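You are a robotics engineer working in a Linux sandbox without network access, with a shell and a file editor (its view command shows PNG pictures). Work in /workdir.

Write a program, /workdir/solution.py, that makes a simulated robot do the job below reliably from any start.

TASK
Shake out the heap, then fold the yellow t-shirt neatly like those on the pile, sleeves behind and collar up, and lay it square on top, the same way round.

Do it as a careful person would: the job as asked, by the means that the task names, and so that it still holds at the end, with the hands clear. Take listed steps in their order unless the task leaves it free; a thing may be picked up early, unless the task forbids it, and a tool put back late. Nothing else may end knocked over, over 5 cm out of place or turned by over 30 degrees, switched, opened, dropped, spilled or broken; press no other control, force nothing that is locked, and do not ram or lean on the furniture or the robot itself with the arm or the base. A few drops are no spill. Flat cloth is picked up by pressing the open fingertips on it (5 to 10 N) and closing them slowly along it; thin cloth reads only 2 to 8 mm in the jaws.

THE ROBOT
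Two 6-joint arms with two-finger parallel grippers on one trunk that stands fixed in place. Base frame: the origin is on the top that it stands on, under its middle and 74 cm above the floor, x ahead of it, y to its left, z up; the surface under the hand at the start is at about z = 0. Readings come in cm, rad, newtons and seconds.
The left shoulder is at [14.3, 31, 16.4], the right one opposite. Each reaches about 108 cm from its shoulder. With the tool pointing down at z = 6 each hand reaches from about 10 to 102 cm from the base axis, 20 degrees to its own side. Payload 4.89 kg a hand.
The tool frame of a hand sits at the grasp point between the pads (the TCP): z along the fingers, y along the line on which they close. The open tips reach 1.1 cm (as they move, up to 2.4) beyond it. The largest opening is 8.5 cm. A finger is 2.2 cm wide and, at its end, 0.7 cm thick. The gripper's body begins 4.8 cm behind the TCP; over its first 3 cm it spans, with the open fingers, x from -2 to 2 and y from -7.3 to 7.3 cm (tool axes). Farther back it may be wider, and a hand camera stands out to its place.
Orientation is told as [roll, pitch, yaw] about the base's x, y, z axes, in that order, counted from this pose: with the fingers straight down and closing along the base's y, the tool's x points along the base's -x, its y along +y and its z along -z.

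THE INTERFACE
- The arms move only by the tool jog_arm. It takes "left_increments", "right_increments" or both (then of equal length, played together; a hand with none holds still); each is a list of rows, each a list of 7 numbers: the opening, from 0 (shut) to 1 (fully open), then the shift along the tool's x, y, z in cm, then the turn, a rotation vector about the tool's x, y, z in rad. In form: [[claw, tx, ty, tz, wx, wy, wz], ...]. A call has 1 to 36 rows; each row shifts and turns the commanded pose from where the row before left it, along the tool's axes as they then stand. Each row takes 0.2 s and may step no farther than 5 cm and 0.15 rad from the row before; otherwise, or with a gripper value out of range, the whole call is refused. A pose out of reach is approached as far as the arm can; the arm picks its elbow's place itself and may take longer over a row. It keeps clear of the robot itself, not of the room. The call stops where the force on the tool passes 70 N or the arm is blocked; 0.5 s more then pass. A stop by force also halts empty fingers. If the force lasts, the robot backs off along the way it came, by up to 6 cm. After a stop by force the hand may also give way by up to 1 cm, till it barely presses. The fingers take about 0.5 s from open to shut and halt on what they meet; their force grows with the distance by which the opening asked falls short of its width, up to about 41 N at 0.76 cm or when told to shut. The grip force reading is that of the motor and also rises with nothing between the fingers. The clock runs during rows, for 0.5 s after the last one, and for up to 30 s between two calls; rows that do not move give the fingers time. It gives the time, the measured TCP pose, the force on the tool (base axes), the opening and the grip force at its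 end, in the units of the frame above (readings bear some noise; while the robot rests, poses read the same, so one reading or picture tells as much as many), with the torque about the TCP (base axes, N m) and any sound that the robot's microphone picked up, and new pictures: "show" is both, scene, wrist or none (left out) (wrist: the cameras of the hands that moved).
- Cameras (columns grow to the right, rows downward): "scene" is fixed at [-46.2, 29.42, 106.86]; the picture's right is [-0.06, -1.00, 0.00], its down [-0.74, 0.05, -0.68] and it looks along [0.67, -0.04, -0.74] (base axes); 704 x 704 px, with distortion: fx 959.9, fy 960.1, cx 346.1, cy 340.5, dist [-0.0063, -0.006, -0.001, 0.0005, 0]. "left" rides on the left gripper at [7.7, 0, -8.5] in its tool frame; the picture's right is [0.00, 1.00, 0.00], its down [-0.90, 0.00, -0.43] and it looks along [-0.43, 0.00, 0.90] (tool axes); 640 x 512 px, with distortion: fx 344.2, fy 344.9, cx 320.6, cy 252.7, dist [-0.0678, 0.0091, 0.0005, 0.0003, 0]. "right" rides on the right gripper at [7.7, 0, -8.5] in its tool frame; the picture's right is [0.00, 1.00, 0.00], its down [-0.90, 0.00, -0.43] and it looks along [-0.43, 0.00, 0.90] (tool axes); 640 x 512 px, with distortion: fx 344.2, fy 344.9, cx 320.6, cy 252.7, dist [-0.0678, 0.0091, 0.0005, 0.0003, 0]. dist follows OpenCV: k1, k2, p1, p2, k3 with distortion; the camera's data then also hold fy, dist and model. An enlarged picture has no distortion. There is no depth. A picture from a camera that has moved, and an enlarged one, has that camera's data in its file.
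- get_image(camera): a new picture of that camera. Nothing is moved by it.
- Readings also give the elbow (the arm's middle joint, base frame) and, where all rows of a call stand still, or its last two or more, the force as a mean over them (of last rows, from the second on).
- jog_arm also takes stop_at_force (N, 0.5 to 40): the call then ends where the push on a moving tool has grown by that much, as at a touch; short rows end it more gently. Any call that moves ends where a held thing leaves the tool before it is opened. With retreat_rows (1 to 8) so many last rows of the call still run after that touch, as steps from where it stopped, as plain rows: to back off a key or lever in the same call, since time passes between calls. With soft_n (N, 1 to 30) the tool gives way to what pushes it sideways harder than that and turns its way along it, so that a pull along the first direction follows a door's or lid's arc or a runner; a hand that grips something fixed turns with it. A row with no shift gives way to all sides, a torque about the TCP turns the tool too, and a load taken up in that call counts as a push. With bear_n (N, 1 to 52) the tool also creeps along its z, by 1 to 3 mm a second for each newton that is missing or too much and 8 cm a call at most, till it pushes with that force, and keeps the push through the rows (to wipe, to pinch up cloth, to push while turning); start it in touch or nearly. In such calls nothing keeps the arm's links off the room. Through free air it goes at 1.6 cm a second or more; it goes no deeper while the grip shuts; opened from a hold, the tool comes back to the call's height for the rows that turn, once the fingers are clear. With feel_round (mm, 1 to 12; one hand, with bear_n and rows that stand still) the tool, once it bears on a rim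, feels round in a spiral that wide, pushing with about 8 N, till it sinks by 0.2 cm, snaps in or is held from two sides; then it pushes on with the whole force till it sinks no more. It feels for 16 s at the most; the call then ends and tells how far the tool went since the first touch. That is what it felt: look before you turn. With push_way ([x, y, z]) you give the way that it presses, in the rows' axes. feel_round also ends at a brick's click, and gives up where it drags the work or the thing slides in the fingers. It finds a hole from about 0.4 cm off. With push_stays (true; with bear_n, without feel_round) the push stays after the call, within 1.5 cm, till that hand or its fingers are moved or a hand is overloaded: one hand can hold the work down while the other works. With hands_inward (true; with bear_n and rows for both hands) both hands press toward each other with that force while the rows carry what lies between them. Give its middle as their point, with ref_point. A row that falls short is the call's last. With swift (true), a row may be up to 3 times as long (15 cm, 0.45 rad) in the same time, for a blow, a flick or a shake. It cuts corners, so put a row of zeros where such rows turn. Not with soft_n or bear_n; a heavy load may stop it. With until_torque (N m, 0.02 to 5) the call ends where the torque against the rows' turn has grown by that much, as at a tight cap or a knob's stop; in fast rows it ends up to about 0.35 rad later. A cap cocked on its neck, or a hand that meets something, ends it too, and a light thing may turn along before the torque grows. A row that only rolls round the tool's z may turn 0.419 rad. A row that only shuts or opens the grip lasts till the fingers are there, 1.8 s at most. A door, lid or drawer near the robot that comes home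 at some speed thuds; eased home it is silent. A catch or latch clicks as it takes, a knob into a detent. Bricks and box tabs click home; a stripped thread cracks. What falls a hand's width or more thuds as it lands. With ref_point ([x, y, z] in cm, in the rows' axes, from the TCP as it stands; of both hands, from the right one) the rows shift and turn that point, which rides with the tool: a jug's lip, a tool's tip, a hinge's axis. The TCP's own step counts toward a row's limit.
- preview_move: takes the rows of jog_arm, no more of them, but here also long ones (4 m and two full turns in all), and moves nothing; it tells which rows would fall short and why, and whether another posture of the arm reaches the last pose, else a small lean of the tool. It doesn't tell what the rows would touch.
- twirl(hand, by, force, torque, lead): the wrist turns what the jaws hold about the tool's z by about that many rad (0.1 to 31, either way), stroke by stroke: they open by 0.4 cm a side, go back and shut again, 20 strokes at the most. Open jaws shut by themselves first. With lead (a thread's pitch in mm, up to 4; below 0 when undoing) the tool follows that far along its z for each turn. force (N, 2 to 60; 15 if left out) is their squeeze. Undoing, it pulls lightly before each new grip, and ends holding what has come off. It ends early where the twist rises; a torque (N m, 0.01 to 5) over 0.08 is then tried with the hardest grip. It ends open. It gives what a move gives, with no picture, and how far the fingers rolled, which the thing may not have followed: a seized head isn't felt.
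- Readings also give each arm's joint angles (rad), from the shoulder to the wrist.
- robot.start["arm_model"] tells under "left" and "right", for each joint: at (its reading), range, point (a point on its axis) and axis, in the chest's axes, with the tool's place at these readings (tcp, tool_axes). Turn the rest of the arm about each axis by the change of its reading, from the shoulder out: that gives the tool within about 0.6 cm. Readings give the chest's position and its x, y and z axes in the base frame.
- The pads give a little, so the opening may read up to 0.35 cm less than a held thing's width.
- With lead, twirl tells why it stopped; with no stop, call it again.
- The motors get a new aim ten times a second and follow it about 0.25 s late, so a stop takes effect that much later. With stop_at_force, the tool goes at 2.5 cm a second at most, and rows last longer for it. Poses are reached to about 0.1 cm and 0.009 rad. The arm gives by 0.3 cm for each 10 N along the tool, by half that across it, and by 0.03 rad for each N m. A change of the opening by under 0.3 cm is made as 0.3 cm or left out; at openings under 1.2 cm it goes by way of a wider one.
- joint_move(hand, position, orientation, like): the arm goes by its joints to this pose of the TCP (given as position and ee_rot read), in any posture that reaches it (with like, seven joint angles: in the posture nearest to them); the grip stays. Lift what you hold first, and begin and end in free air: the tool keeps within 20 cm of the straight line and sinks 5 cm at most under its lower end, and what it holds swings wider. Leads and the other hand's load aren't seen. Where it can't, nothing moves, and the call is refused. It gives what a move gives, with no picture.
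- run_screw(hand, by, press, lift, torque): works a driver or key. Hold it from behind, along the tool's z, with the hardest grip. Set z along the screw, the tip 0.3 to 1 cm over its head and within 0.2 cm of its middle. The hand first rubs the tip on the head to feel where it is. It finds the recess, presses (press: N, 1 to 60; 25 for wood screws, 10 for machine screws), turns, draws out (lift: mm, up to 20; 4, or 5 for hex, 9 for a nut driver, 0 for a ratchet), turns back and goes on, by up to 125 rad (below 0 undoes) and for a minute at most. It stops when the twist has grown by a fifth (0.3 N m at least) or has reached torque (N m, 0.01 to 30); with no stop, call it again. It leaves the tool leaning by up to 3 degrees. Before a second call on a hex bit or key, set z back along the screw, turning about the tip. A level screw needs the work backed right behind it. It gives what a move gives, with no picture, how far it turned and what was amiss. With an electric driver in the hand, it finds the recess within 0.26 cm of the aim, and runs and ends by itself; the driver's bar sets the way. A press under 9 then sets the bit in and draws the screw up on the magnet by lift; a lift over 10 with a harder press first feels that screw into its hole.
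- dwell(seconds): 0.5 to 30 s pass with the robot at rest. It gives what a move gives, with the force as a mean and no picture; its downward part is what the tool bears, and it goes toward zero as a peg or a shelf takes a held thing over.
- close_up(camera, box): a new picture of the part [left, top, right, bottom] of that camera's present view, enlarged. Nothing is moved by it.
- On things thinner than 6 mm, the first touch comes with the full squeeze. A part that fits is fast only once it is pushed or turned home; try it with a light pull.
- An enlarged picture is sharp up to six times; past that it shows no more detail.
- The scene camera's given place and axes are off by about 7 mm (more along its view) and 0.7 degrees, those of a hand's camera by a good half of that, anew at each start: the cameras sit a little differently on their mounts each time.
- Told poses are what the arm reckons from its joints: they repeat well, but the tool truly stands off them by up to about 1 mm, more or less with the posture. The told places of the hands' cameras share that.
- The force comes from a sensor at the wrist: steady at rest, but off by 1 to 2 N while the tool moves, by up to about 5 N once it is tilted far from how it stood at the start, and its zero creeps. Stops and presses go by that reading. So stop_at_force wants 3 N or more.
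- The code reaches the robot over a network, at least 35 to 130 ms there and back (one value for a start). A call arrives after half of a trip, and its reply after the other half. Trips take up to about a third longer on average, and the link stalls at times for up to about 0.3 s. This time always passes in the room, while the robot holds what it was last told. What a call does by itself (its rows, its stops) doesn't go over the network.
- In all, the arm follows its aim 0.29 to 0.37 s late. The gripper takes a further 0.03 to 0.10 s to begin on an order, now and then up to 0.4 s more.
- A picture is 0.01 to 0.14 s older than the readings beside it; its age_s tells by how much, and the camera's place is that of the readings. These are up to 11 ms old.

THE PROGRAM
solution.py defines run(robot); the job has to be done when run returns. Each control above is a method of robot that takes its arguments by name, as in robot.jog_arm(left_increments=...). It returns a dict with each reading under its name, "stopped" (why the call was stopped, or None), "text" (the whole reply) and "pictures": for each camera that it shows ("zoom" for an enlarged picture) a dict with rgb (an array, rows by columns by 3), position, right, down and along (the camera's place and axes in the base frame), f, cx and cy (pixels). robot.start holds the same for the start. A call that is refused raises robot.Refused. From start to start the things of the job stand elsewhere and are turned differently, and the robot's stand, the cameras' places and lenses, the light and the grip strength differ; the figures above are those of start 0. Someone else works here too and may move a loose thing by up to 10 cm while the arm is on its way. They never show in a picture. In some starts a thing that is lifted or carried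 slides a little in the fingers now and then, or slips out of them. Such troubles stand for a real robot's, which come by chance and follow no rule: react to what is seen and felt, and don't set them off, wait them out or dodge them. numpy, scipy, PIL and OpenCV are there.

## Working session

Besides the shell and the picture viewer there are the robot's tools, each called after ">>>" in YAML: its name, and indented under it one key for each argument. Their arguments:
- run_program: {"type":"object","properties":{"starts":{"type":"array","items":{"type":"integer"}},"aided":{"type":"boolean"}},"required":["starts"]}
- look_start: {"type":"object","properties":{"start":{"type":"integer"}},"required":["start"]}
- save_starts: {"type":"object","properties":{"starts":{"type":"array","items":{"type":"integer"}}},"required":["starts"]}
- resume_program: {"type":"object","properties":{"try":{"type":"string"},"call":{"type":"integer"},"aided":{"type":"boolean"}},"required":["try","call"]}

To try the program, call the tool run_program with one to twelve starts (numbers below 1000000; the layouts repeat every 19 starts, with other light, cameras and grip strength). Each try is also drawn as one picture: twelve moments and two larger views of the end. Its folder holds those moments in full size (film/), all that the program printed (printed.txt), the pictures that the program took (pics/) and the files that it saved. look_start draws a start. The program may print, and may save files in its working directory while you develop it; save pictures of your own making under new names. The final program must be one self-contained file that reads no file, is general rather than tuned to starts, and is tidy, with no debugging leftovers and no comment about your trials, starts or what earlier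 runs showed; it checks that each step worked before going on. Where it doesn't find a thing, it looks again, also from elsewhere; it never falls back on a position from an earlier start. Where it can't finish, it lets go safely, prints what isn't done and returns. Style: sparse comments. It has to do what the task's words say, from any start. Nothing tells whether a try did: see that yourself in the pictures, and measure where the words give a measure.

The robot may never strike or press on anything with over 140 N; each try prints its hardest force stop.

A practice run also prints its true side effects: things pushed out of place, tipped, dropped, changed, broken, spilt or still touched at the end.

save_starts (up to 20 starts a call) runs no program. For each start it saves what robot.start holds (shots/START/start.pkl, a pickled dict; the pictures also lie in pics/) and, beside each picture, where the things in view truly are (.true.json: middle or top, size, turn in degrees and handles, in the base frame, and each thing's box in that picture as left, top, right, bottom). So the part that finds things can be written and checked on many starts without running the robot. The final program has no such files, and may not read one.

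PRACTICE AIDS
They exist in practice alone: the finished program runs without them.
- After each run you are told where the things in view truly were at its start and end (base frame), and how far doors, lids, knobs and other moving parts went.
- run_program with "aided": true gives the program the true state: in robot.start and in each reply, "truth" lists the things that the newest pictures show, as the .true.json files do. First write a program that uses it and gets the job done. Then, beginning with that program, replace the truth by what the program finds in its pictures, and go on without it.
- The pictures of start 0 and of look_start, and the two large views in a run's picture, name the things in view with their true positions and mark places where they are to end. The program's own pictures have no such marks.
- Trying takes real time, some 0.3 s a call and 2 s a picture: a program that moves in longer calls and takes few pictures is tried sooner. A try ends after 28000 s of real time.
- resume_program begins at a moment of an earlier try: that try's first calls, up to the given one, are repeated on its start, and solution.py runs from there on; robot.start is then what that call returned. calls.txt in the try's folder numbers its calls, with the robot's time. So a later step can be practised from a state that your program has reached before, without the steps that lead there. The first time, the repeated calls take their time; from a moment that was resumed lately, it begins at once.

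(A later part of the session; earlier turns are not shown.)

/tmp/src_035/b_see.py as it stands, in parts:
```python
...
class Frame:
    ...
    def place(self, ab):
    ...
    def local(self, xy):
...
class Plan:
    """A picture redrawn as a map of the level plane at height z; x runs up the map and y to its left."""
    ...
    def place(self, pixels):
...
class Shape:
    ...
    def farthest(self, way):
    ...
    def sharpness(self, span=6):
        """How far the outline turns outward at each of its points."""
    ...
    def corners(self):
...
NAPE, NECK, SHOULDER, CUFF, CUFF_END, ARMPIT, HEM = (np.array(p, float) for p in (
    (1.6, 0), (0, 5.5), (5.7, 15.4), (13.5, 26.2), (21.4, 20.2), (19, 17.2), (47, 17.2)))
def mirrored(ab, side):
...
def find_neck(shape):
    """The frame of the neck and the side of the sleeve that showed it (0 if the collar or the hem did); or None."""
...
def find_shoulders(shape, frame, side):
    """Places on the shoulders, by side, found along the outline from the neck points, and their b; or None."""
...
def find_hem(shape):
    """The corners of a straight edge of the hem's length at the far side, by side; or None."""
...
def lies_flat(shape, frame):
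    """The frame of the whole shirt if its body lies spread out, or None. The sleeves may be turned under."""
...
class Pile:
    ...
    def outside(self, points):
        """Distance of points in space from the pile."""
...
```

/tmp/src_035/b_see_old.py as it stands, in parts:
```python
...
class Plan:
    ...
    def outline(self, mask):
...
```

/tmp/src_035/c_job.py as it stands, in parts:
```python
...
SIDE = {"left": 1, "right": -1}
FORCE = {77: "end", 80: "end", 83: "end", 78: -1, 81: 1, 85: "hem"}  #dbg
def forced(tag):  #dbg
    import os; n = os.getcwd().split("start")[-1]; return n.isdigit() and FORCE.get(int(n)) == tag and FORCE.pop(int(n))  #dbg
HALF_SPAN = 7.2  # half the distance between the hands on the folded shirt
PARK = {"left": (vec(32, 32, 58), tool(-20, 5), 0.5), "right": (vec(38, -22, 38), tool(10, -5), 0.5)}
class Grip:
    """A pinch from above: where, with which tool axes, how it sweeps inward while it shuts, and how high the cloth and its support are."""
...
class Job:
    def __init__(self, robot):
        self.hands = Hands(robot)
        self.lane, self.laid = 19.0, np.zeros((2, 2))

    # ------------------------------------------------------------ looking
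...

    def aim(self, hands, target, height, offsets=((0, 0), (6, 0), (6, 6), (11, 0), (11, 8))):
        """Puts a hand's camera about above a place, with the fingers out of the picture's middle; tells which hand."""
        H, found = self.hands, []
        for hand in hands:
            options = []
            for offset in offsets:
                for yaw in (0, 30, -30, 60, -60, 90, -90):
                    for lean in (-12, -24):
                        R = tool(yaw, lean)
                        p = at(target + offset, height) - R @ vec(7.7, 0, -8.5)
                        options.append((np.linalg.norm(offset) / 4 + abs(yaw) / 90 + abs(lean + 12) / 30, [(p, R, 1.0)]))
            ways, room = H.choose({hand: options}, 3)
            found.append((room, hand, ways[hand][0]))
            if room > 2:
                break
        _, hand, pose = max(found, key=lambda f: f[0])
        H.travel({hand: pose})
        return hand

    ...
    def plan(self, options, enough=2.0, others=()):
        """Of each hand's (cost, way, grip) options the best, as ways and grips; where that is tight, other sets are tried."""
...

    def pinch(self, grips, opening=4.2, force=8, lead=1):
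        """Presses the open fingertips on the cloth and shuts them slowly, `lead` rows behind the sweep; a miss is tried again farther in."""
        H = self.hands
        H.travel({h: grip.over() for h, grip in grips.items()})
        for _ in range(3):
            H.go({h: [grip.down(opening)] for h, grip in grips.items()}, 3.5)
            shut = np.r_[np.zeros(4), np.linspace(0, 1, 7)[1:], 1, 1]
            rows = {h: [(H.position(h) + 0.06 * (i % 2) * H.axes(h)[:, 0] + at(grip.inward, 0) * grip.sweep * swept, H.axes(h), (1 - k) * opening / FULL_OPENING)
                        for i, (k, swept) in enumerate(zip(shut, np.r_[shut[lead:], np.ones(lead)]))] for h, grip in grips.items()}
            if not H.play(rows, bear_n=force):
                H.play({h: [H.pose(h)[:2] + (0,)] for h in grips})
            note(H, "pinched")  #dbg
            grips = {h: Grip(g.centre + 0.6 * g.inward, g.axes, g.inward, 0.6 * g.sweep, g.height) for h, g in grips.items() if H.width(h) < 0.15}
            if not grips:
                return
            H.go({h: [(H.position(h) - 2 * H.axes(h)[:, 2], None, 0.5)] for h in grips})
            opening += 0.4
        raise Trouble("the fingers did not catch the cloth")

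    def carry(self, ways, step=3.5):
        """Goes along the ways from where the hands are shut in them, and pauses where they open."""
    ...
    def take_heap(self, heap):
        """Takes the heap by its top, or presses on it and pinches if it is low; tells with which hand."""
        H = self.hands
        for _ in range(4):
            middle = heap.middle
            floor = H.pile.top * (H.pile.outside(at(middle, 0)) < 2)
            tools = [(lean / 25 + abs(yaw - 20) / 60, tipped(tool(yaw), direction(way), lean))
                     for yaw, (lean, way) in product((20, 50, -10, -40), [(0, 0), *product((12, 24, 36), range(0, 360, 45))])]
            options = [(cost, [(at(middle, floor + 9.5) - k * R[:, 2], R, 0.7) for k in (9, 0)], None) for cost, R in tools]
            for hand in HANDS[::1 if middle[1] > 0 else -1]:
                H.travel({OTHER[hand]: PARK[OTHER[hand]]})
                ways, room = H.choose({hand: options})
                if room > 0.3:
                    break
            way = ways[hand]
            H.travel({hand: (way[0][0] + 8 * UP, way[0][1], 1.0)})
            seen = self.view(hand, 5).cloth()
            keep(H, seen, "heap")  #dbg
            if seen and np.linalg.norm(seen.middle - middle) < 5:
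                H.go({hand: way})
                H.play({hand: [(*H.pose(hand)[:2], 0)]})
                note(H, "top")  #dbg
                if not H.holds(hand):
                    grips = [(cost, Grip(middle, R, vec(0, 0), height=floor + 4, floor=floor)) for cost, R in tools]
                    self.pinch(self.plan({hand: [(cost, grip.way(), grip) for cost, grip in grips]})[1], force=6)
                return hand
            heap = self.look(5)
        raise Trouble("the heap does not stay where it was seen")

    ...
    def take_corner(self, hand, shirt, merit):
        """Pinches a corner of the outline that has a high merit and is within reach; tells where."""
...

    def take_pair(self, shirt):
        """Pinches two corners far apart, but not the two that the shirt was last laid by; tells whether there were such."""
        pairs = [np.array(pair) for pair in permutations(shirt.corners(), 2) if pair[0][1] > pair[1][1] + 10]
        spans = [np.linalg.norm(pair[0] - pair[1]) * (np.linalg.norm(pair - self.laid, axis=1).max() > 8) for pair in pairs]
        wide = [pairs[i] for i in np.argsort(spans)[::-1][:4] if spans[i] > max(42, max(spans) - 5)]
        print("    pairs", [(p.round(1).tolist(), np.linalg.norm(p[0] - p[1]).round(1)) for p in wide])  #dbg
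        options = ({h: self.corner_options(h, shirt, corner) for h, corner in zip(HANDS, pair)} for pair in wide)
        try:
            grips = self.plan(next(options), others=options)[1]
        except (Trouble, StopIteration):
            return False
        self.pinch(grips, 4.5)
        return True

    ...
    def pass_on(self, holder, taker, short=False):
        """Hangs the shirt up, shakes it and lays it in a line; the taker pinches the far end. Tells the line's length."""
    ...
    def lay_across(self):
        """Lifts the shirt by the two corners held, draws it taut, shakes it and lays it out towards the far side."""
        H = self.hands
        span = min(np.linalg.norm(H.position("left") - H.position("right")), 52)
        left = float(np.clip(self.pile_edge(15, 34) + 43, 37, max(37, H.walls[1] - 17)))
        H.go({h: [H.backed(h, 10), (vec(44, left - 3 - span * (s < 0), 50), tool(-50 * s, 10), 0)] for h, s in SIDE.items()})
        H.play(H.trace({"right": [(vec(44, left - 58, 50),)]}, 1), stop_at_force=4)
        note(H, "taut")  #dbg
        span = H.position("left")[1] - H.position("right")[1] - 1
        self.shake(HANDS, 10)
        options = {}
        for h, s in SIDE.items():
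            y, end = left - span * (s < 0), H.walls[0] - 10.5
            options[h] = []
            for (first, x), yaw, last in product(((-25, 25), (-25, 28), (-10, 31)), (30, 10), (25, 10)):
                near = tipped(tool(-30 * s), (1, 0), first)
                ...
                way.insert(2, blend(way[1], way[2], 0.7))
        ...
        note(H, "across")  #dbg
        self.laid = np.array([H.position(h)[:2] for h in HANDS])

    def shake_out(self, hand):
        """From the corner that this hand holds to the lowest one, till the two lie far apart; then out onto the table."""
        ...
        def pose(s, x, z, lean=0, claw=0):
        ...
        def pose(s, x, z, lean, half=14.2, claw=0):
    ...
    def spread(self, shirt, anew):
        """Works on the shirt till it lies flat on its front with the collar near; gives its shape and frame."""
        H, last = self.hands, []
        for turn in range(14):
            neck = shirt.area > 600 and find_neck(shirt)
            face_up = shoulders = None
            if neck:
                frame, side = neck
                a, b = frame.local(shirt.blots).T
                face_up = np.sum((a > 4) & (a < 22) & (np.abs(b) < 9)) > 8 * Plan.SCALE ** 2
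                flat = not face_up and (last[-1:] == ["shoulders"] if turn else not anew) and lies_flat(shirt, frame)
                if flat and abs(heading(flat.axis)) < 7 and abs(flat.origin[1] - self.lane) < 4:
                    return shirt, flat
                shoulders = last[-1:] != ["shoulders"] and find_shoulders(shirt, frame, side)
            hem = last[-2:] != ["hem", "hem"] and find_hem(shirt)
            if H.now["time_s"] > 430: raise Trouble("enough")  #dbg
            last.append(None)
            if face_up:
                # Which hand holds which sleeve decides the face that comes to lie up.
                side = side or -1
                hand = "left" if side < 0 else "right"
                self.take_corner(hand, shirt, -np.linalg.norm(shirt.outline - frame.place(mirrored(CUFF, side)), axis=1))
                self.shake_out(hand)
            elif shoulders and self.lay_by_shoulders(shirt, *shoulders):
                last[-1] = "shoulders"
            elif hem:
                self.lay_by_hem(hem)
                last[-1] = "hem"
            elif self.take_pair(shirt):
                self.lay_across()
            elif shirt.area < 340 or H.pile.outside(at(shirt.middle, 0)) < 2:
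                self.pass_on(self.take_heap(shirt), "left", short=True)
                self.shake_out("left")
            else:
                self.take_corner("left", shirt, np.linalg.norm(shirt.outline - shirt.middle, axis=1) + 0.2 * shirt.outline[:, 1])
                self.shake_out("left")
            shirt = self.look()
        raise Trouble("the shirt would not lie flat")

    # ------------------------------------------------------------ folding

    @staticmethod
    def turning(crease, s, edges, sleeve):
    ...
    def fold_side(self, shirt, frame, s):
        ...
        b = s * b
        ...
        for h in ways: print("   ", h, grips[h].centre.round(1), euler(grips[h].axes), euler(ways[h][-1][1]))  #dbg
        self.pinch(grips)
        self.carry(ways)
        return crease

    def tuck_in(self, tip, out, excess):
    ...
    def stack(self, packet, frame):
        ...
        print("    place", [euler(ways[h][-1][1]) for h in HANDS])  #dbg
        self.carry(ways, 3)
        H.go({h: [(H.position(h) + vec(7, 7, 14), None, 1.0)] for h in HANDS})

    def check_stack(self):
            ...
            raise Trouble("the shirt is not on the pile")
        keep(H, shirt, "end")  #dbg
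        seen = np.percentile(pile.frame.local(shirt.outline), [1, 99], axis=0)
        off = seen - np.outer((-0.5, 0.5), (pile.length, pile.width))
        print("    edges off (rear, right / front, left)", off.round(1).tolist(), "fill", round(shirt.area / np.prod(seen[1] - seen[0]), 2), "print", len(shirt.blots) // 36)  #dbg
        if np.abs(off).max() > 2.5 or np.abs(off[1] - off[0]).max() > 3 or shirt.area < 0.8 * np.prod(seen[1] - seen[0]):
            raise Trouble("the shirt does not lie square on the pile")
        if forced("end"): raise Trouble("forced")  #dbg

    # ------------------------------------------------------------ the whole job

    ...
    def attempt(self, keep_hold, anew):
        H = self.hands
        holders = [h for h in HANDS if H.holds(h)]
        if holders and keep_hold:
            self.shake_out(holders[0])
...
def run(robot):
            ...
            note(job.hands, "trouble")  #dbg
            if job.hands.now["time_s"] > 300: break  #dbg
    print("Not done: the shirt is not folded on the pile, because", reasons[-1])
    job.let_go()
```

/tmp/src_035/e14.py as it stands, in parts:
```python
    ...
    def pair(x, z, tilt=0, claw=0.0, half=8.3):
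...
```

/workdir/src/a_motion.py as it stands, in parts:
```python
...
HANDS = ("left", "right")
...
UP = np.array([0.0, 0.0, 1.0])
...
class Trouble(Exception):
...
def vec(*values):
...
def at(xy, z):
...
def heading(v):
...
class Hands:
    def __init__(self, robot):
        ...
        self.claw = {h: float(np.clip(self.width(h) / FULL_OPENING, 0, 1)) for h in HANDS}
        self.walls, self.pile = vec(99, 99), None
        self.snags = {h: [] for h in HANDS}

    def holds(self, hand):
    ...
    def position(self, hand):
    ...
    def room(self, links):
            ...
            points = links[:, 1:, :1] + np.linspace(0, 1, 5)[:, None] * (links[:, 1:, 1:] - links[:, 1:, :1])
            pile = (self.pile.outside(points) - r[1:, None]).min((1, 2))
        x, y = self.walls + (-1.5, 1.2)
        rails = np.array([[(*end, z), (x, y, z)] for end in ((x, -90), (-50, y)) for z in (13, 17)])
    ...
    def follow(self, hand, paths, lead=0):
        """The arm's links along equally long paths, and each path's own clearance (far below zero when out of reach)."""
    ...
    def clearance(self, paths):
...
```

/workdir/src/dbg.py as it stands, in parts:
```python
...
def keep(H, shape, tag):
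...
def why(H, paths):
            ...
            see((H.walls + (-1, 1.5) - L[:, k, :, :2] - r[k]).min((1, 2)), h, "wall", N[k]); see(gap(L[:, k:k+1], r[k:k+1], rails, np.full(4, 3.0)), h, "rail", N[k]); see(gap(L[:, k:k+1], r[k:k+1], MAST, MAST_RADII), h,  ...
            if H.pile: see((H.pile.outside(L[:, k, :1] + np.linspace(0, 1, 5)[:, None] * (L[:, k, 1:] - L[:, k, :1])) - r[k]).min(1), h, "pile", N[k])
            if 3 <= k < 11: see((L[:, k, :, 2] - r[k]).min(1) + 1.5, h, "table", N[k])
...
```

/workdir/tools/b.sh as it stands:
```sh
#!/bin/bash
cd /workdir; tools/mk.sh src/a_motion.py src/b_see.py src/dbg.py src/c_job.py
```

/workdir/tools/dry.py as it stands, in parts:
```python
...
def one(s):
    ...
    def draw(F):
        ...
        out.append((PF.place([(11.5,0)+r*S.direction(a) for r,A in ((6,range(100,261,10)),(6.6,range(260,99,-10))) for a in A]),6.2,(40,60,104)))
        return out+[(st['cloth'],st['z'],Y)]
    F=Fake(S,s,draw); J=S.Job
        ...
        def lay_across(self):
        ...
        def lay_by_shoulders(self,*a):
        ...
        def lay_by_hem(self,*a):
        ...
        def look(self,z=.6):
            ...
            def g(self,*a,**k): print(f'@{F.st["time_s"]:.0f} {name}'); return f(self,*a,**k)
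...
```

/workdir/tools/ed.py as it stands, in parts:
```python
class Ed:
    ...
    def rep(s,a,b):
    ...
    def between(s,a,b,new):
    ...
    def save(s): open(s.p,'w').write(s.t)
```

View /workdir/view/cuff.png

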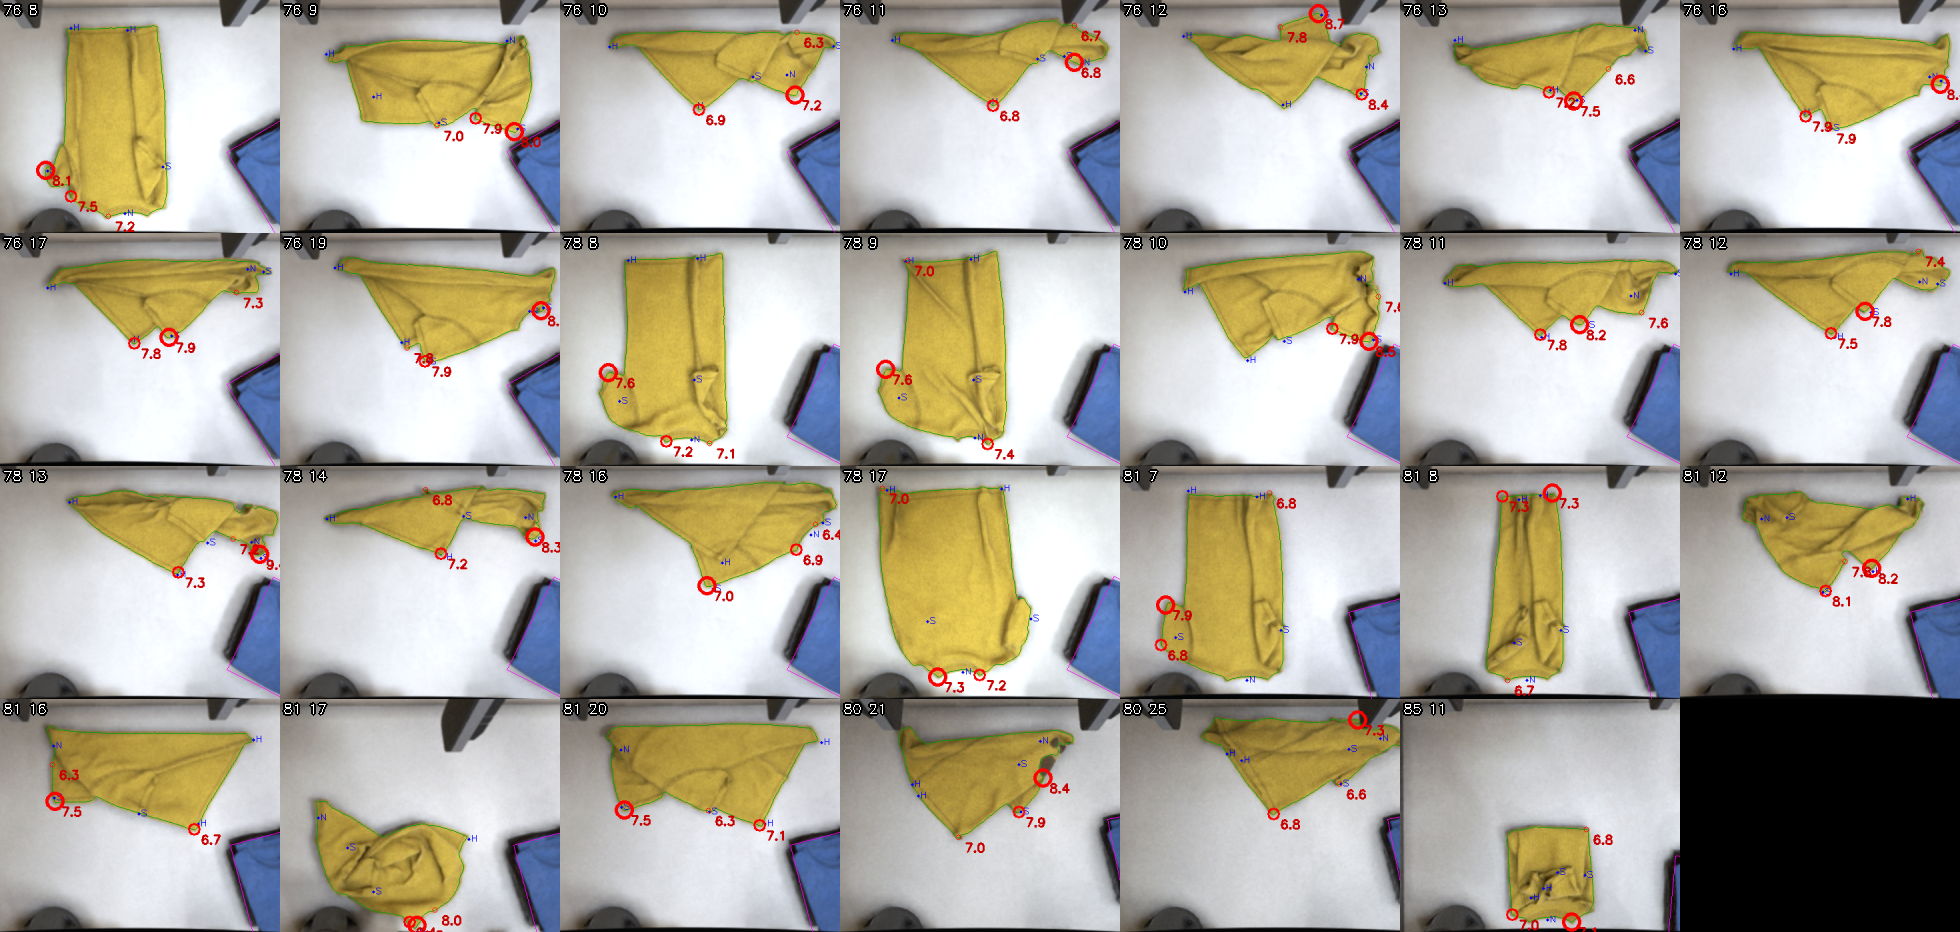

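```bash
cd /workdir; python - <<'E'
import sys; sys.path.insert(0,'tools')
from ed import Ed
e=Ed('a_motion.py')
e.rep('''        self.walls, self.pile = vec(99, 99), None
''','''        self.walls, self.pile, self.load = vec(99, 99), None, 0.0
''')
e.rep('''            pile = (self.pile.outside(points) - r[1:, None]).min((1, 2))
''','''            # Shoulder and upper arm also keep off what is laid on the pile.
            points[:, :2, :, 2] -= self.load
            pile = (self.pile.outside(points) - r[1:, None]).min((1, 2))
''')
e.save()
d=Ed('dbg.py'); d.rep('''(L[:, k, 1:] - L[:, k, :1])) - r[k])''','''(L[:, k, 1:] - L[:, k, :1]) - UP * H.load * (k < 3)) - r[k])'''); d.save()
e=Ed('c_job.py')
e.between('FORCE = {77','HALF_SPAN =','''FORCE = {}  #dbg
def forced(tag):  #dbg
    import os; n = os.getcwd().split("start")[-1]; return n.isdigit() and FORCE.get(int(n)) == tag and FORCE.pop(int(n))  #dbg
PATIENCE = 720  # seconds after which no new effort is begun
''')
e.rep('''        self.lane, self.laid = 19.0, np.zeros((2, 2))
''','''        self.lane, self.creased = 19.0, False
        self.chance = np.random.default_rng(0)
''')
e.rep('''offsets=((0, 0), (6, 0), (6, 6), (11, 0), (11, 8))):''','''offsets=((0, 0), (6, 0), (0, 6), (6, 6), (11, 0), (3, 12), (11, 8))):''')
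e.rep('''def pinch(self, grips, opening=4.2, force=8, lead=1):''','''def pinch(self, grips, opening=4.2, force=8, lead=1, settle=4):''')
e.rep('''shut = np.r_[np.zeros(4), np''','''shut = np.r_[np.zeros(settle), np''')
e.rep('''Grip(g.centre + 0.6 * g.inward, g.axes, g.inward, 0.6 * g.sweep, g.height) for''','''Grip(g.centre + 0.6 * g.inward, g.axes, g.inward, 0.6 * g.sweep, g.height) for''')
e.rep('''for cost, grip in grips]})[1], force=6)''','''for cost, grip in grips]})[1], force=6, settle=18)''')
e.between('''    def take_pair(self, shirt):''','''        print("    pairs"''','''    def take_sleeve(self, shirt, hand):
        """Pinches what is most like a sleeve: a corner among other corners and notches, away from the far ends."""
        bends = ndimage.uniform_filter1d(np.abs(shirt.sharpness(10)), 121, mode="wrap")
        ends = np.array([shirt.farthest(vec(0.8, s)) for s in (1, -1)])
        free = np.linalg.norm(shirt.outline[:, None] - ends, axis=2).min(1) > 9
        self.take_corner(hand, shirt, 5 * bends + 4 * free + shirt.outline @ self.chance.normal(0, 0.015, 2))

    def take_pair(self, shirt):
        """Pinches two corners far apart; tells whether there were such."""
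        pairs = [np.array(pair) for pair in permutations(shirt.corners(), 2) if pair[0][1] > pair[1][1] + 10]
        spans = [np.linalg.norm(pair[0] - pair[1]) for pair in pairs]
        wide = [pairs[i] for i in np.argsort(spans)[::-1][:4] if spans[i] > max(42, max(spans) - 5)]
''')
e.rep('''        self.laid = np.array([H.position(h)[:2] for h in HANDS])
''','''        self.creased = False
''')
e.between('''        H, last = self.hands, []''','''    # ------------------------------------------------------------ folding''','''        H, last = self.hands, []
        while H.now["time_s"] < PATIENCE:
            neck = shirt.area > 600 and find_neck(shirt)
            face_up = shoulders = None
            if neck:
                frame, side = neck
                a, b = frame.local(shirt.blots).T
                face_up = np.sum((a > 4) & (a < 22) & (np.abs(b) < 9)) > 8 * Plan.SCALE ** 2
                flat = not face_up and (last[-1] == "shoulders" if last else not anew) and lies_flat(shirt, frame)
                if flat and abs(heading(flat.axis)) < 7 and abs(flat.origin[1] - self.lane) < 4:
                    return shirt, flat
                shoulders = not self.creased and last[-1:] != ["shoulders"] and find_shoulders(shirt, frame, side)
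            hem = not self.creased and last[-2:] != ["hem", "hem"] and find_hem(shirt)
            step = "shake"
            if last[-3:] == ["shoulders", "hem", "shoulders"] and "shake" not in last[-5:]:
                shoulders = hem = None
            if face_up:
                # Which hand holds which sleeve decides the face that comes to lie up.
                side = side or -1
                hand = "left" if side < 0 else "right"
                self.take_corner(hand, shirt, -np.linalg.norm(shirt.outline - frame.place(mirrored(CUFF, side)), axis=1))
                self.shake_out(hand)
            elif shoulders and self.lay_by_shoulders(shirt, *shoulders):
                step = "shoulders"
            elif hem:
                self.lay_by_hem(hem)
                step = "hem"
            elif last and last[-1] != "shake" and self.take_pair(shirt):
                self.lay_across()
            elif shirt.area < 340 or H.pile.outside(at(shirt.middle, 0)) < 2:
                self.pass_on(self.take_heap(shirt), "left", short=True)
                self.shake_out("left")
            else:
                self.take_sleeve(shirt, "left")
                self.shake_out("left")
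            last.append(step)
            shirt = self.look()
        raise Trouble("the shirt would not lie flat")

''')
e.rep('''        self.pinch(grips)
        self.carry(ways)
        return crease''','''        self.pinch(grips)
        self.creased = True
        self.carry(ways)
        return crease''')
e.rep('''        options = {}
        for h, s in SIDE.items():
            options[h] = []
            for twist, (lean, way) in''','''        options, H.load = {}, 4.5
        for h, s in SIDE.items():
            options[h] = []
            for twist, (lean, way) in''')
e.rep('''            raise Trouble("the shirt does not lie square on the pile")
''','''            raise Trouble("the shirt does not lie square on the pile")
        if len(shirt.blots) < 12 * Plan.SCALE ** 2:
            raise Trouble("the shirt does not lie front up on the pile")
''')
e.rep('''        holders = [h for h in HANDS if H.holds(h)]
        if holders and keep_hold:''','''        H.load = 0.0
        holders = [h for h in HANDS if H.holds(h)]
        if holders and keep_hold:''')
e.rep('''            if job.hands.now["time_s"] > 300: break  #dbg
''','''            if job.hands.now["time_s"] > PATIENCE:
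                break
''')
e.save()
E
tools/b.sh; (python tools/dry.py -q 0 1 2 3 4 5 6 7 8 9 > /tmp/d1.txt 2>&1 &) ; python tools/dry.py -q 10 11 12 13 14 15 16 17 18 > /tmp/d2.txt 2>&1; sleep 15; cat /tmp/d1.txt /tmp/d2.txt | cut -c1-150 | grep -v "^@[0-9]* survey \(walls\|pile\)\|stack pile\|lies folded\|fold_side"
```

```text
===== 0
@140 check_stack Trying again: the shirt does not lie front up on the pile
@278 check_stack Trying again: the shirt does not lie front up on the pile
@418 check_stack Trying again: the shirt does not lie front up on the pile
@558 check_stack Trying again: the shirt does not lie front up on the pile
@698 check_stack Trying again: the shirt does not lie front up on the pile
@744 lay_across Trying again: the shirt would not lie flat
@744 lay_across Not done: the shirt is not folded on the pile, because the shirt would not lie flat
@744 lay_across lane 24.0 time 758 cpu 47
===== 1
@117 stack     choose: room -0.3 cost 13.6
@117 stack   tight -0.8 (-0.8, 'right', 'pile', 'sh', 0)
@117 stack   tight 0.2 (0.2, 'right', 'ownfore', 'cam', 3)
@139 check_stack Trying again: the shirt does not lie front up on the pile
@265 stack     choose: room -0.5 cost 13.8
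@265 stack Trying again: the arms cannot reach there
@381 stack     choose: room -0.5 cost 14.0
@381 stack Trying again: the arms cannot reach there
@498 stack     choose: room -0.5 cost 13.8
@498 stack Trying again: the arms cannot reach there
@615 stack     choose: room -0.5 cost 13.8
@615 stack Trying again: the arms cannot reach there
@731 stack     choose: room -0.5 cost 14.0
@731 stack Trying again: the arms cannot reach there
@731 stack Not done: the shirt is not folded on the pile, because the arms cannot reach there
@731 stack   tight -1.2 (-1.2, 'right', 'pile', 'sh', 8)
@731 stack lane 20.3 time 751 cpu 53
===== 2
@141 check_stack Trying again: the shirt does not lie front up on the pile
@280 check_stack Trying again: the shirt does not lie front up on the pile
@421 check_stack Trying again: the shirt does not lie front up on the pile
@562 check_stack Trying again: the shirt does not lie front up on the pile
@703 check_stack Trying again: the shirt does not lie front up on the pile
@749 lay_across Trying again: the shirt would not lie flat
@749 lay_across Not done: the shirt is not folded on the pile, because the shirt would not lie flat
@749 lay_across lane 24.0 time 763 cpu 46
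===== 3
@117 stack     choose: room 0.6 cost 5.6
@117 stack   tight 0.1 (0.1, 'right', 'pile', 'sh', 0)
@117 stack   tight -0.0 (-0.0, 'arms', 'tips-box', 3)
@140 check_stack Trying again: the shirt does not lie front up on the pile
@258 stack     choose: room 0.5 cost 5.7
@258 stack   tight -0.0 (-0.0, 'right', 'pile', 'sh', 0)
@258 stack   tight 0.9 (0.9, 'right', 'ownfore', 'cam', 3)
@279 check_stack Trying again: the shirt does not lie front up on the pile
@398 stack     choose: room 0.6 cost 5.5
@398 stack   tight 0.0 (0.0, 'right', 'pile', 'sh', 0)
@421 check_stack Trying again: the shirt does not lie front up on the pile
@538 stack     choose: room 0.5 cost 5.5
@538 stack   tight -0.0 (-0.0, 'right', 'pile', 'sh', 0)
@561 check_stack Trying again: the shirt does not lie front up on the pile
@680 stack     choose: room 0.5 cost 5.3
@680 stack   tight -0.0 (-0.0, 'right', 'pile', 'sh', 0)
@703 check_stack Trying again: the shirt does not lie front up on the pile
@748 lay_across Trying again: the shirt would not lie flat
@748 lay_across Not done: the shirt is not folded on the pile, because the shirt would not lie flat
@748 lay_across lane 20.1 time 763 cpu 44
===== 4
@139 check_stack Trying again: the shirt does not lie front up on the pile
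@277 check_stack Trying again: the shirt does not lie front up on the pile
@416 check_stack Trying again: the shirt does not lie front up on the pile
@556 check_stack Trying again: the shirt does not lie front up on the pile
@695 check_stack Trying again: the shirt does not lie front up on the pile
@741 lay_across Trying again: the shirt would not lie flat
@741 lay_across Not done: the shirt is not folded on the pile, because the shirt would not lie flat
@741 lay_across lane 18.5 time 755 cpu 43
===== 5
@139 check_stack Trying again: the shirt does not lie front up on the pile
@286 check_stack Trying again: the shirt does not lie front up on the pile
@434 check_stack Trying again: the shirt does not lie front up on the pile
@582 check_stack Trying again: the shirt does not lie front up on the pile
@729 check_stack Trying again: the shirt does not lie front up on the pile
@729 check_stack Not done: the shirt is not folded on the pile, because the shirt does not lie front up on the pile
@729 check_stack lane 24.0 time 733 cpu 46
===== 6
@118 stack     choose: room -0.3 cost 12.0===== 10
@116 stack     choose: room -0.1 cost 10.8
@116 stack   tight -0.6 (-0.6, 'right', 'pile', 'sh', 0)
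@116 stack   tight 0.3 (0.3, 'arms', 'heel-box', 3)
@139 check_stack Trying again: the shirt does not lie front up on the pile
@256 stack     choose: room -0.1 cost 11.3
@256 stack   tight -0.5 (-0.5, 'right', 'pile', 'sh', 0)
@256 stack   tight 0.7 (0.7, 'right', 'ownfore', 'cam', 3)
@276 check_stack Trying again: the shirt does not lie front up on the pile
@395 stack     choose: room -0.1 cost 11.3
@395 stack   tight -0.5 (-0.5, 'right', 'pile', 'sh', 0)
@395 stack   tight 0.8 (0.8, 'right', 'ownfore', 'cam', 3)
@417 check_stack   tight travel 0.6 (0.6, 'left', 'wall', 'el', 0)
@417 check_stack Trying again: the shirt does not lie front up on the pile
@536 stack     choose: room -0.0 cost 11.6
@536 stack   tight -0.5 (-0.5, 'right', 'pile', 'sh', 0)
@536 stack   tight 0.7 (0.7, 'right', 'ownfore', 'cam', 3)
@558 check_stack Trying again: the shirt does not lie front up on the pile
@676 stack     choose: room -0.0 cost 11.6
@676 stack   tight -0.5 (-0.5, 'right', 'pile', 'sh', 0)
@676 stack   tight 0.7 (0.7, 'right', 'ownfore', 'cam', 3)
@699 check_stack Trying again: the shirt does not lie front up on the pile
@746 lay_across Trying again: the shirt would not lie flat
@746 lay_across Not done: the shirt is not folded on the pile, because the shirt would not lie flat
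@746 lay_across lane 18.5 time 760 cpu 47
===== 11
@139 check_stack Trying again: the shirt does not lie front up on the pile
@277 check_stack Trying again: the shirt does not lie front up on the pile
@417 check_stack Trying again: the shirt does not lie front up on the pile
@557 check_stack Trying again: the shirt does not lie front up on the pile
@697 check_stack Trying again: the shirt does not lie front up on the pile
@742 lay_across Trying again: the shirt would not lie flat
@742 lay_across Not done: the shirt is not folded on the pile, because the shirt would not lie flat
@742 lay_across lane 18.5 time 756 cpu 46
===== 12
@138 check_stack Trying again: the shirt does not lie front up on the pile
@276 check_stack Trying again: the shirt does not lie front up on the pile
@415 check_stack Trying again: the shirt does not lie front up on the pile
@555 check_stack Trying again: the shirt does not lie front up on the pile
@694 check_stack Trying again: the shirt does not lie front up on the pile
@740 lay_across Trying again: the shirt would not lie flat
@740 lay_across Not done: the shirt is not folded on the pile, because the shirt would not lie flat
@740 lay_across lane 18.5 time 754 cpu 44
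===== 13
@141 check_stack Trying again: the shirt does not lie front up on the pile
@279 check_stack Trying again: the shirt does not lie front up on the pile
@419 check_stack Trying again: the shirt does not lie front up on the pile
@559 check_stack Trying again: the shirt does not lie front up on the pile
@699 check_stack Trying again: the shirt does not lie front up on the pile
@745 lay_across Trying again: the shirt would not lie flat
@745 lay_across Not done: the shirt is not folded on the pile, because the shirt would not lie flat
@745 lay_across lane 18.5 time 759 cpu 46
===== 14
@116 stack     choose: room -0.9 cost 15.7
@116 stack Trying again: the arms cannot reach there
@232 stack     choose: room -0.9 cost 15.6
@232 stack Trying again: the arms cannot reach there
@346 stack     choose: room -0.9 cost 15.4
@346 stack Trying again: the arms cannot reach there
@462 stack     choose: room -0.9 cost 15.1
@462 stack Trying again: the arms cannot reach there
@578 stack     choose: room -0.9 cost 15.1
@578 stack Trying again: the arms cannot reach there
@694 stack     choose: room -0.9 cost 15.1
@694 stack Trying again: the arms cannot reach there
@738 lay_across Trying again: the shirt would not lie flat
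@738 lay_across Not done: the shirt is not folded on the pile, because the shirt would not lie flat
@738 lay_across lane 18.5 time 752 cpu 47
===== 15
@139 check_stack Trying again: the shirt does not lie front up on the pile
@277 check_stack Trying again: the shirt does not lie front up on the pile
@417 check_stack Trying again: the shirt does not lie front up on the pile
@556 check_stack Trying again: the shirt does not lie front up on the pile
@696 check_stack Trying again: the shirt does not lie front up on the pile
@742 lay_across Trying again: the shirt would not lie flat
@742 lay_across Not done: the shirt is not folded on the pile, because the shirt would not lie flat
@742 lay_across lane 18.5 time 756 cpu 50
===== 16
@117 stack     choose: room -1.2 cost 18.7
@117 stack Trying again: the arms cannot reach there
@234 stack     choose: room -1.1 cost 18.7
@234 stack Trying again: the arms cannot reach there
@348 stack     choose: room -1.2 cost 18.8
@348 stack Trying again: the arms cannot reach there
@465 stack     choose: room -1.2 cost 18.7
@465 stack Trying again: the arms cannot reach there
@581 stack     choose: room -1.2 cost 18.7
@581 stack Trying again: the arms cannot reach there
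@698 stack     choose: room -1.2 cost 18.7
@698 stack Trying again: the arms cannot reach there
@742 lay_across Trying again: the shirt would not lie flat
@742 lay_across Not done: the shirt is not folded on the pile, because the shirt would not lie flat
@742 lay_across lane 18.5 time 756 cpu 46
===== 17
@117 stack     choose: room -1.3 cost 18.8
@117 stack Trying again: the arms cannot reach there
@233 stack     choose: room -1.3 cost 18.8
@233 stack Trying again: the arms cannot reach there
@348 stack     choose: room -1.3 cost 18.7
@348 stack Trying again: the arms cannot reach there
@464 stack     choose: room -1.3 cost 18.3
@464 stack Trying again: the arms cannot reach there
@580 stack     choose: room -1.3 cost 18.3
@580 stack Trying again: the arms cannot reach there
@696 stack     choose: room -1.3 cost 18.3
@696 stack Trying again: the arms cannot reach there
@741 lay_across Trying again: the shirt would not lie flat
@741 lay_across Not done: the shirt is not folded on the pile, because the shirt would not lie flat
@741 lay_across lane 18.5 time 755 cpu 46
===== 18
@138 check_stack Trying again: the shirt does not lie front up on the pile
@278 check_stack Trying again: the shirt does not lie front up on the pile
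@417 check_stack Trying again: the shirt does not lie front up on the pile
@557 check_stack Trying again: the shirt does not lie front up on the pile
@696 check_stack Trying again: the shirt does not lie front up on the pile
@743 lay_across Trying again: the shirt would not lie flat
@743 lay_across Not done: the shirt is not folded on the pile, because the shirt would not lie flat
@743 lay_across lane 18.7 time 756 cpu 45
```

```bash
cd /workdir; pkill -f dry.py; python - <<'E'
import sys; sys.path.insert(0,'tools')
from ed import Ed
e=Ed('c_job.py')
e.rep('''        options, H.load = {}, 4.5
''','''        options = {}
''')
e.rep('''        self.carry(ways, 3)
''','''        L = H.follow("right", [ways["right"]], 5)[0][0]; print("  shoulder gaps", [(pile.outside(l[1, :1] + np.linspace(0, 1, 9)[:, None] * (l[1, 1:] - l[1, :1]) - 4.5 * UP).min() - 6.2).round(1).item() for l in L])  #dbg
        self.carry(ways, 3)
        H.load = 4.5
''')
e.rep('''        keep(H, shirt, "end")  #dbg
''','''        keep(H, shirt, "end")  #dbg
        print("  eye off", (shirt.plan.eye[:2] - pile.frame.origin).round(1), "room", H.clearance({"right": [H.pose("right")]}).round(1))  #dbg
''')
e.save()
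s=open('tools/dry.py').read()
s=s.replace("return out+[(st['cloth'],st['z'],Y)]","return out+[(st['cloth'],st['z'],Y)]+([(PF.place([(-3,-3),(3,-3),(3,3),(-3,3)]),8,(50,45,30))] if st['z']==8 else [])")
open('tools/dry.py','w').write(s)
E
tools/b.sh; (python tools/dry.py -q 0 1 2 3 4 5 6 7 8 9 > /tmp/d1.txt 2>&1 &) ; python tools/dry.py -q 10 11 12 13 14 15 16 17 18 > /tmp/d2.txt 2>&1; sleep 15; cat /tmp/d1.txt /tmp/d2.txt | cut -c1-150 | grep -v "^@[0-9]* survey \(walls\|pile\)\|lies folded\|fold_side\| lane"
```

```text
===== 10
@116 stack pile [ 24.8 -22.9] -9.0 [25.4 22.5  6.7]
@116 stack   shoulder gaps [-0.6, -0.2, 0.2, 0.8, 1.5, 2.3, 2.6, 2.6, 2.7, 2.4]
@139 check_stack   eye off [0. 0.] room 3.1
===== 11
@116 stack pile [ 30.8 -27.8] -5.9 [25.1 22.4  7. ]
@116 stack   shoulder gaps [2.9, 3.0, 3.2, 3.4, 3.7, 4.0, 3.9, 3.9, 3.8, 4.0]
@139 check_stack   eye off [0. 0.] room 6.1
===== 12
@116 stack pile [ 29.7 -22.2] 31.1 [25.2 22.4  6.8]
@116 stack   shoulder gaps [6.7, 6.6, 6.6, 6.6, 6.5, 6.4, 6.0, 6.0, 5.8, 6.2]
@138 check_stack   eye off [-0.  0.] room 7.3
===== 13
@119 stack pile [ 31.5 -23.2] 3.9 [25.4 22.6  6.6]
@119 stack   shoulder gaps [6.2, 6.3, 6.4, 6.5, 6.7, 6.9, 6.7, 6.7, 6.6, 6.8]
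@141 check_stack   eye off [ 0. -0.] room 8.7
===== 14
@116 stack pile [ 14.8 -19.7] -5.9 [25.4 22.6  6.6]
@116 stack   shoulder gaps [-0.9, -0.9, -0.9, -0.9, 0.3, 2.3, 3.3, 3.3, 3.7, 2.7]
@116 stack   tight 0.6 (0.6, 'left', 'wall', 'el', 3)
@138 check_stack   tight travel 0.6 (0.6, 'left', 'wall', 'el', 0)
@138 check_stack   eye off [0. 0.] room 2.4
===== 15
@117 stack pile [ 27.4 -25.4] 21.1 [25.2 22.4  6.8]
@117 stack   shoulder gaps [3.1, 3.3, 3.6, 4.0, 4.5, 5.1, 4.8, 4.8, 4.6, 5.0]
@139 check_stack   eye off [0. 0.] room 4.4
===== 16
@117 stack pile [ 21.4 -21.6] -4.0 [25.1 22.4  7. ]
@117 stack   shoulder gaps [-1.2, -0.9, -0.6, 0.0, 0.7, 1.4, 1.6, 1.6, 1.7, 1.5]
@140 check_stack   eye off [-0.  0.] room 2.9
===== 17
@117 stack pile [ 15.7 -21.4] -9.1 [25.2 22.4  7. ]
@117 stack   shoulder gaps [-1.3, -1.3, -1.3, -1.3, -0.7, 1.1, 2.2, 2.2, 2.5, 1.6]
@139 check_stack   eye off [0. 6.] room 2.3
===== 18
@117 stack pile [ 25.6 -21. ] 23.8 [25.2 22.4  7. ]
@117 stack   shoulder gaps [4.2, 4.3, 4.4, 4.6, 4.8, 5.0, 4.7, 4.7, 4.6, 4.9]
@138 check_stack   eye off [0. 0.] room 5.8
```

```bash
cd /workdir; sleep 20; cat /tmp/d1.txt | cut -c1-150 | grep -v "^@[0-9]* survey \(walls\|pile\)\|lies folded\|fold_side\| lane"
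```

```text
===== 0
@118 stack pile [ 22.9 -15.4] 31.0 [25.4 22.6  6.5]
@118 stack   shoulder gaps [6.7, 6.6, 6.5, 6.4, 6.3, 6.1, 5.7, 5.7, 5.4, 5.9]
@140 check_stack   eye off [ 0. -0.] room 8.3
===== 1
@117 stack pile [ 18.  -17.6] 8.1 [25.2 22.4  7. ]
@117 stack   shoulder gaps [-0.8, -0.4, 0.0, 0.8, 1.6, 2.5, 2.8, 2.8, 3.0, 2.6]
@139 check_stack   eye off [0. 0.] room 3.7
===== 2
@118 stack pile [ 22.6 -14.1] -26.9 [25.4 22.5  6.6]
@118 stack   shoulder gaps [2.4, 2.9, 3.6, 5.0, 7.3, 9.5, 11.0, 11.0, 11.6, 10.2]
@141 check_stack   eye off [0. 0.] room 6.9
===== 3
@117 stack pile [ 28.6 -20.3] -23.2 [25.3 22.5  6.7]
@117 stack   shoulder gaps [-0.2, 0.1, 0.6, 1.6, 3.2, 5.0, 6.0, 6.0, 6.5, 5.4]
@140 check_stack   eye off [0. 0.] room 5.3
===== 4
@117 stack pile [ 25.8 -21.8] 11.9 [25.4 22.5  6.7]
@117 stack   shoulder gaps [2.9, 3.0, 3.2, 3.4, 3.6, 4.0, 3.8, 3.8, 3.7, 3.9]
@139 check_stack   eye off [0. 0.] room 5.8
===== 5
@118 stack pile [ 20.5 -13.8] 14.5 [25.4 22.6  6.6]
@118 stack   shoulder gaps [3.2, 3.4, 3.5, 3.7, 4.0, 4.2, 4.3, 4.3, 4.3, 4.3]
@139 check_stack   eye off [ 0. -0.] room 6.1
===== 6
@118 stack pile [ 18.9 -14.4] -0.9 [25.2 22.4  7. ]
@118 stack   shoulder gaps [-0.9, -0.6, -0.2, 0.7, 2.1, 3.8, 4.8, 4.8, 5.3, 4.2]
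@140 check_stack   eye off [ 0. -0.] room 3.1
===== 7
@117 stack pile [ 14.3 -22.2] -8.3 [25.1 22.4  7. ]
@117 stack   shoulder gaps [-1.3, -1.3, -1.3, -1.2, -0.6, 0.7, 1.4, 1.4, 1.6, 1.0]
@117 stack   tight 0.6 (0.6, 'right', 'pile', 'sh', 3)
@140 check_stack   eye off [-0.  6.] room 1.7
===== 8
@117 stack pile [ 22.2 -19.1] 15.1 [25.2 22.4  6.9]
@117 stack   shoulder gaps [2.0, 2.3, 2.6, 3.2, 3.9, 4.3, 4.3, 4.3, 4.3, 4.3]
@139 check_stack   eye off [ 0. -0.] room 4.4
===== 9
@117 stack pile [ 14.3 -20.7] -4.8 [25.3 22.5  6.9]
@117 stack   shoulder gaps [-1.2, -1.2, -1.2, -1.2, -0.6, 1.0, 2.0, 2.0, 2.4, 1.5]
@139 check_stack   eye off [0. 6.] room 2.2
```

```bash
cd /workdir; python - <<'E'
import sys; sys.path.insert(0,'tools')
from ed import Ed
e=Ed('c_job.py')
e.rep('''            face_up = shoulders = None
            if neck:''','''            face_up = shoulders = None
            loose = not self.creased and (len(last) < 4 or "shake" in last[-4:])
            if neck:''')
e.rep('''shoulders = not self.creased and last''','''shoulders = loose and last''')
e.rep('''hem = not self.creased and last''','''hem = loose and last''')
e.rep('''            if last[-3:] == ["shoulders", "hem", "shoulders"] and "shake" not in last[-5:]:
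                shoulders = hem = None
''','')
e.save()
E
tools/b.sh; python tools/dry.py -q 3 | cut -c1-150; grep -n "def spread" -A42 src/c_job.py; cp -r src /tmp/src_038; cp solution.py /tmp/solution_038.py
```

```text
===== 3
@0 survey walls [64.  65.3]
@0 survey pile [ 28.7 -20.3] -23.0 [25.3 22.5  6.7]
@92 fold_side     choose: room 0.7 cost 3.8
@92 fold_side   tight 1.0 (1.0, 'left', 'own', 'cam', 0)
@117 stack pile [ 28.6 -20.3] -23.2 [25.3 22.5  6.7]
@117 stack   shoulder gaps [-0.2, 0.1, 0.6, 1.6, 3.2, 5.0, 6.0, 6.0, 6.5, 5.4]
@140 check_stack   eye off [0. 0.] room 5.3
@140 check_stack The yellow shirt lies folded on the pile.
@140 check_stack lane 20.2 time 143 cpu 8
382:    def spread(self, shirt, anew):
383-        """Works on the shirt till it lies flat on its front with the collar near; gives its shape and frame."""
384-        H, last = self.hands, []
385-        while H.now["time_s"] < PATIENCE:
386-            neck = shirt.area > 600 and find_neck(shirt)
387-            face_up = shoulders = None
388-            loose = not self.creased and (len(last) < 4 or "shake" in last[-4:])
389-            if neck:
390-                frame, side = neck
391-                a, b = frame.local(shirt.blots).T
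392-                face_up = np.sum((a > 4) & (a < 22) & (np.abs(b) < 9)) > 8 * Plan.SCALE ** 2
393-                flat = not face_up and (last[-1] == "shoulders" if last else not anew) and lies_flat(shirt, frame)
394-                if flat and abs(heading(flat.axis)) < 7 and abs(flat.origin[1] - self.lane) < 4:
395-                    return shirt, flat
396-                shoulders = loose and last[-1:] != ["shoulders"] and find_shoulders(shirt, frame, side)
397-            hem = loose and last[-2:] != ["hem", "hem"] and find_hem(shirt)
398-            step = "shake"
399-            if face_up:
400-                # Which hand holds which sleeve decides the face that comes to lie up.
401-                side = side or -1
402-                hand = "left" if side < 0 else "right"
403-                self.take_corner(hand, shirt, -np.linalg.norm(shirt.outline - frame.place(mirrored(CUFF, side)), axis=1))
404-                self.shake_out(hand)
405-            elif shoulders and self.lay_by_shoulders(shirt, *shoulders):
406-                step = "shoulders"
407-            elif hem:
408-                self.lay_by_hem(hem)
409-                step = "hem"
410-            elif last and last[-1] != "shake" and self.take_pair(shirt):
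411-                self.lay_across()
412-            elif shirt.area < 340 or H.pile.outside(at(shirt.middle, 0)) < 2:
413-                self.pass_on(self.take_heap(shirt), "left", short=True)
414-                self.shake_out("left")
415-            else:
416-                self.take_sleeve(shirt, "left")
417-                self.shake_out("left")
418-            last.append(step)
419-            shirt = self.look()
420-        raise Trouble("the shirt would not lie flat")
421-
422-    # ------------------------------------------------------------ folding
423-
424-    @staticmethod
```

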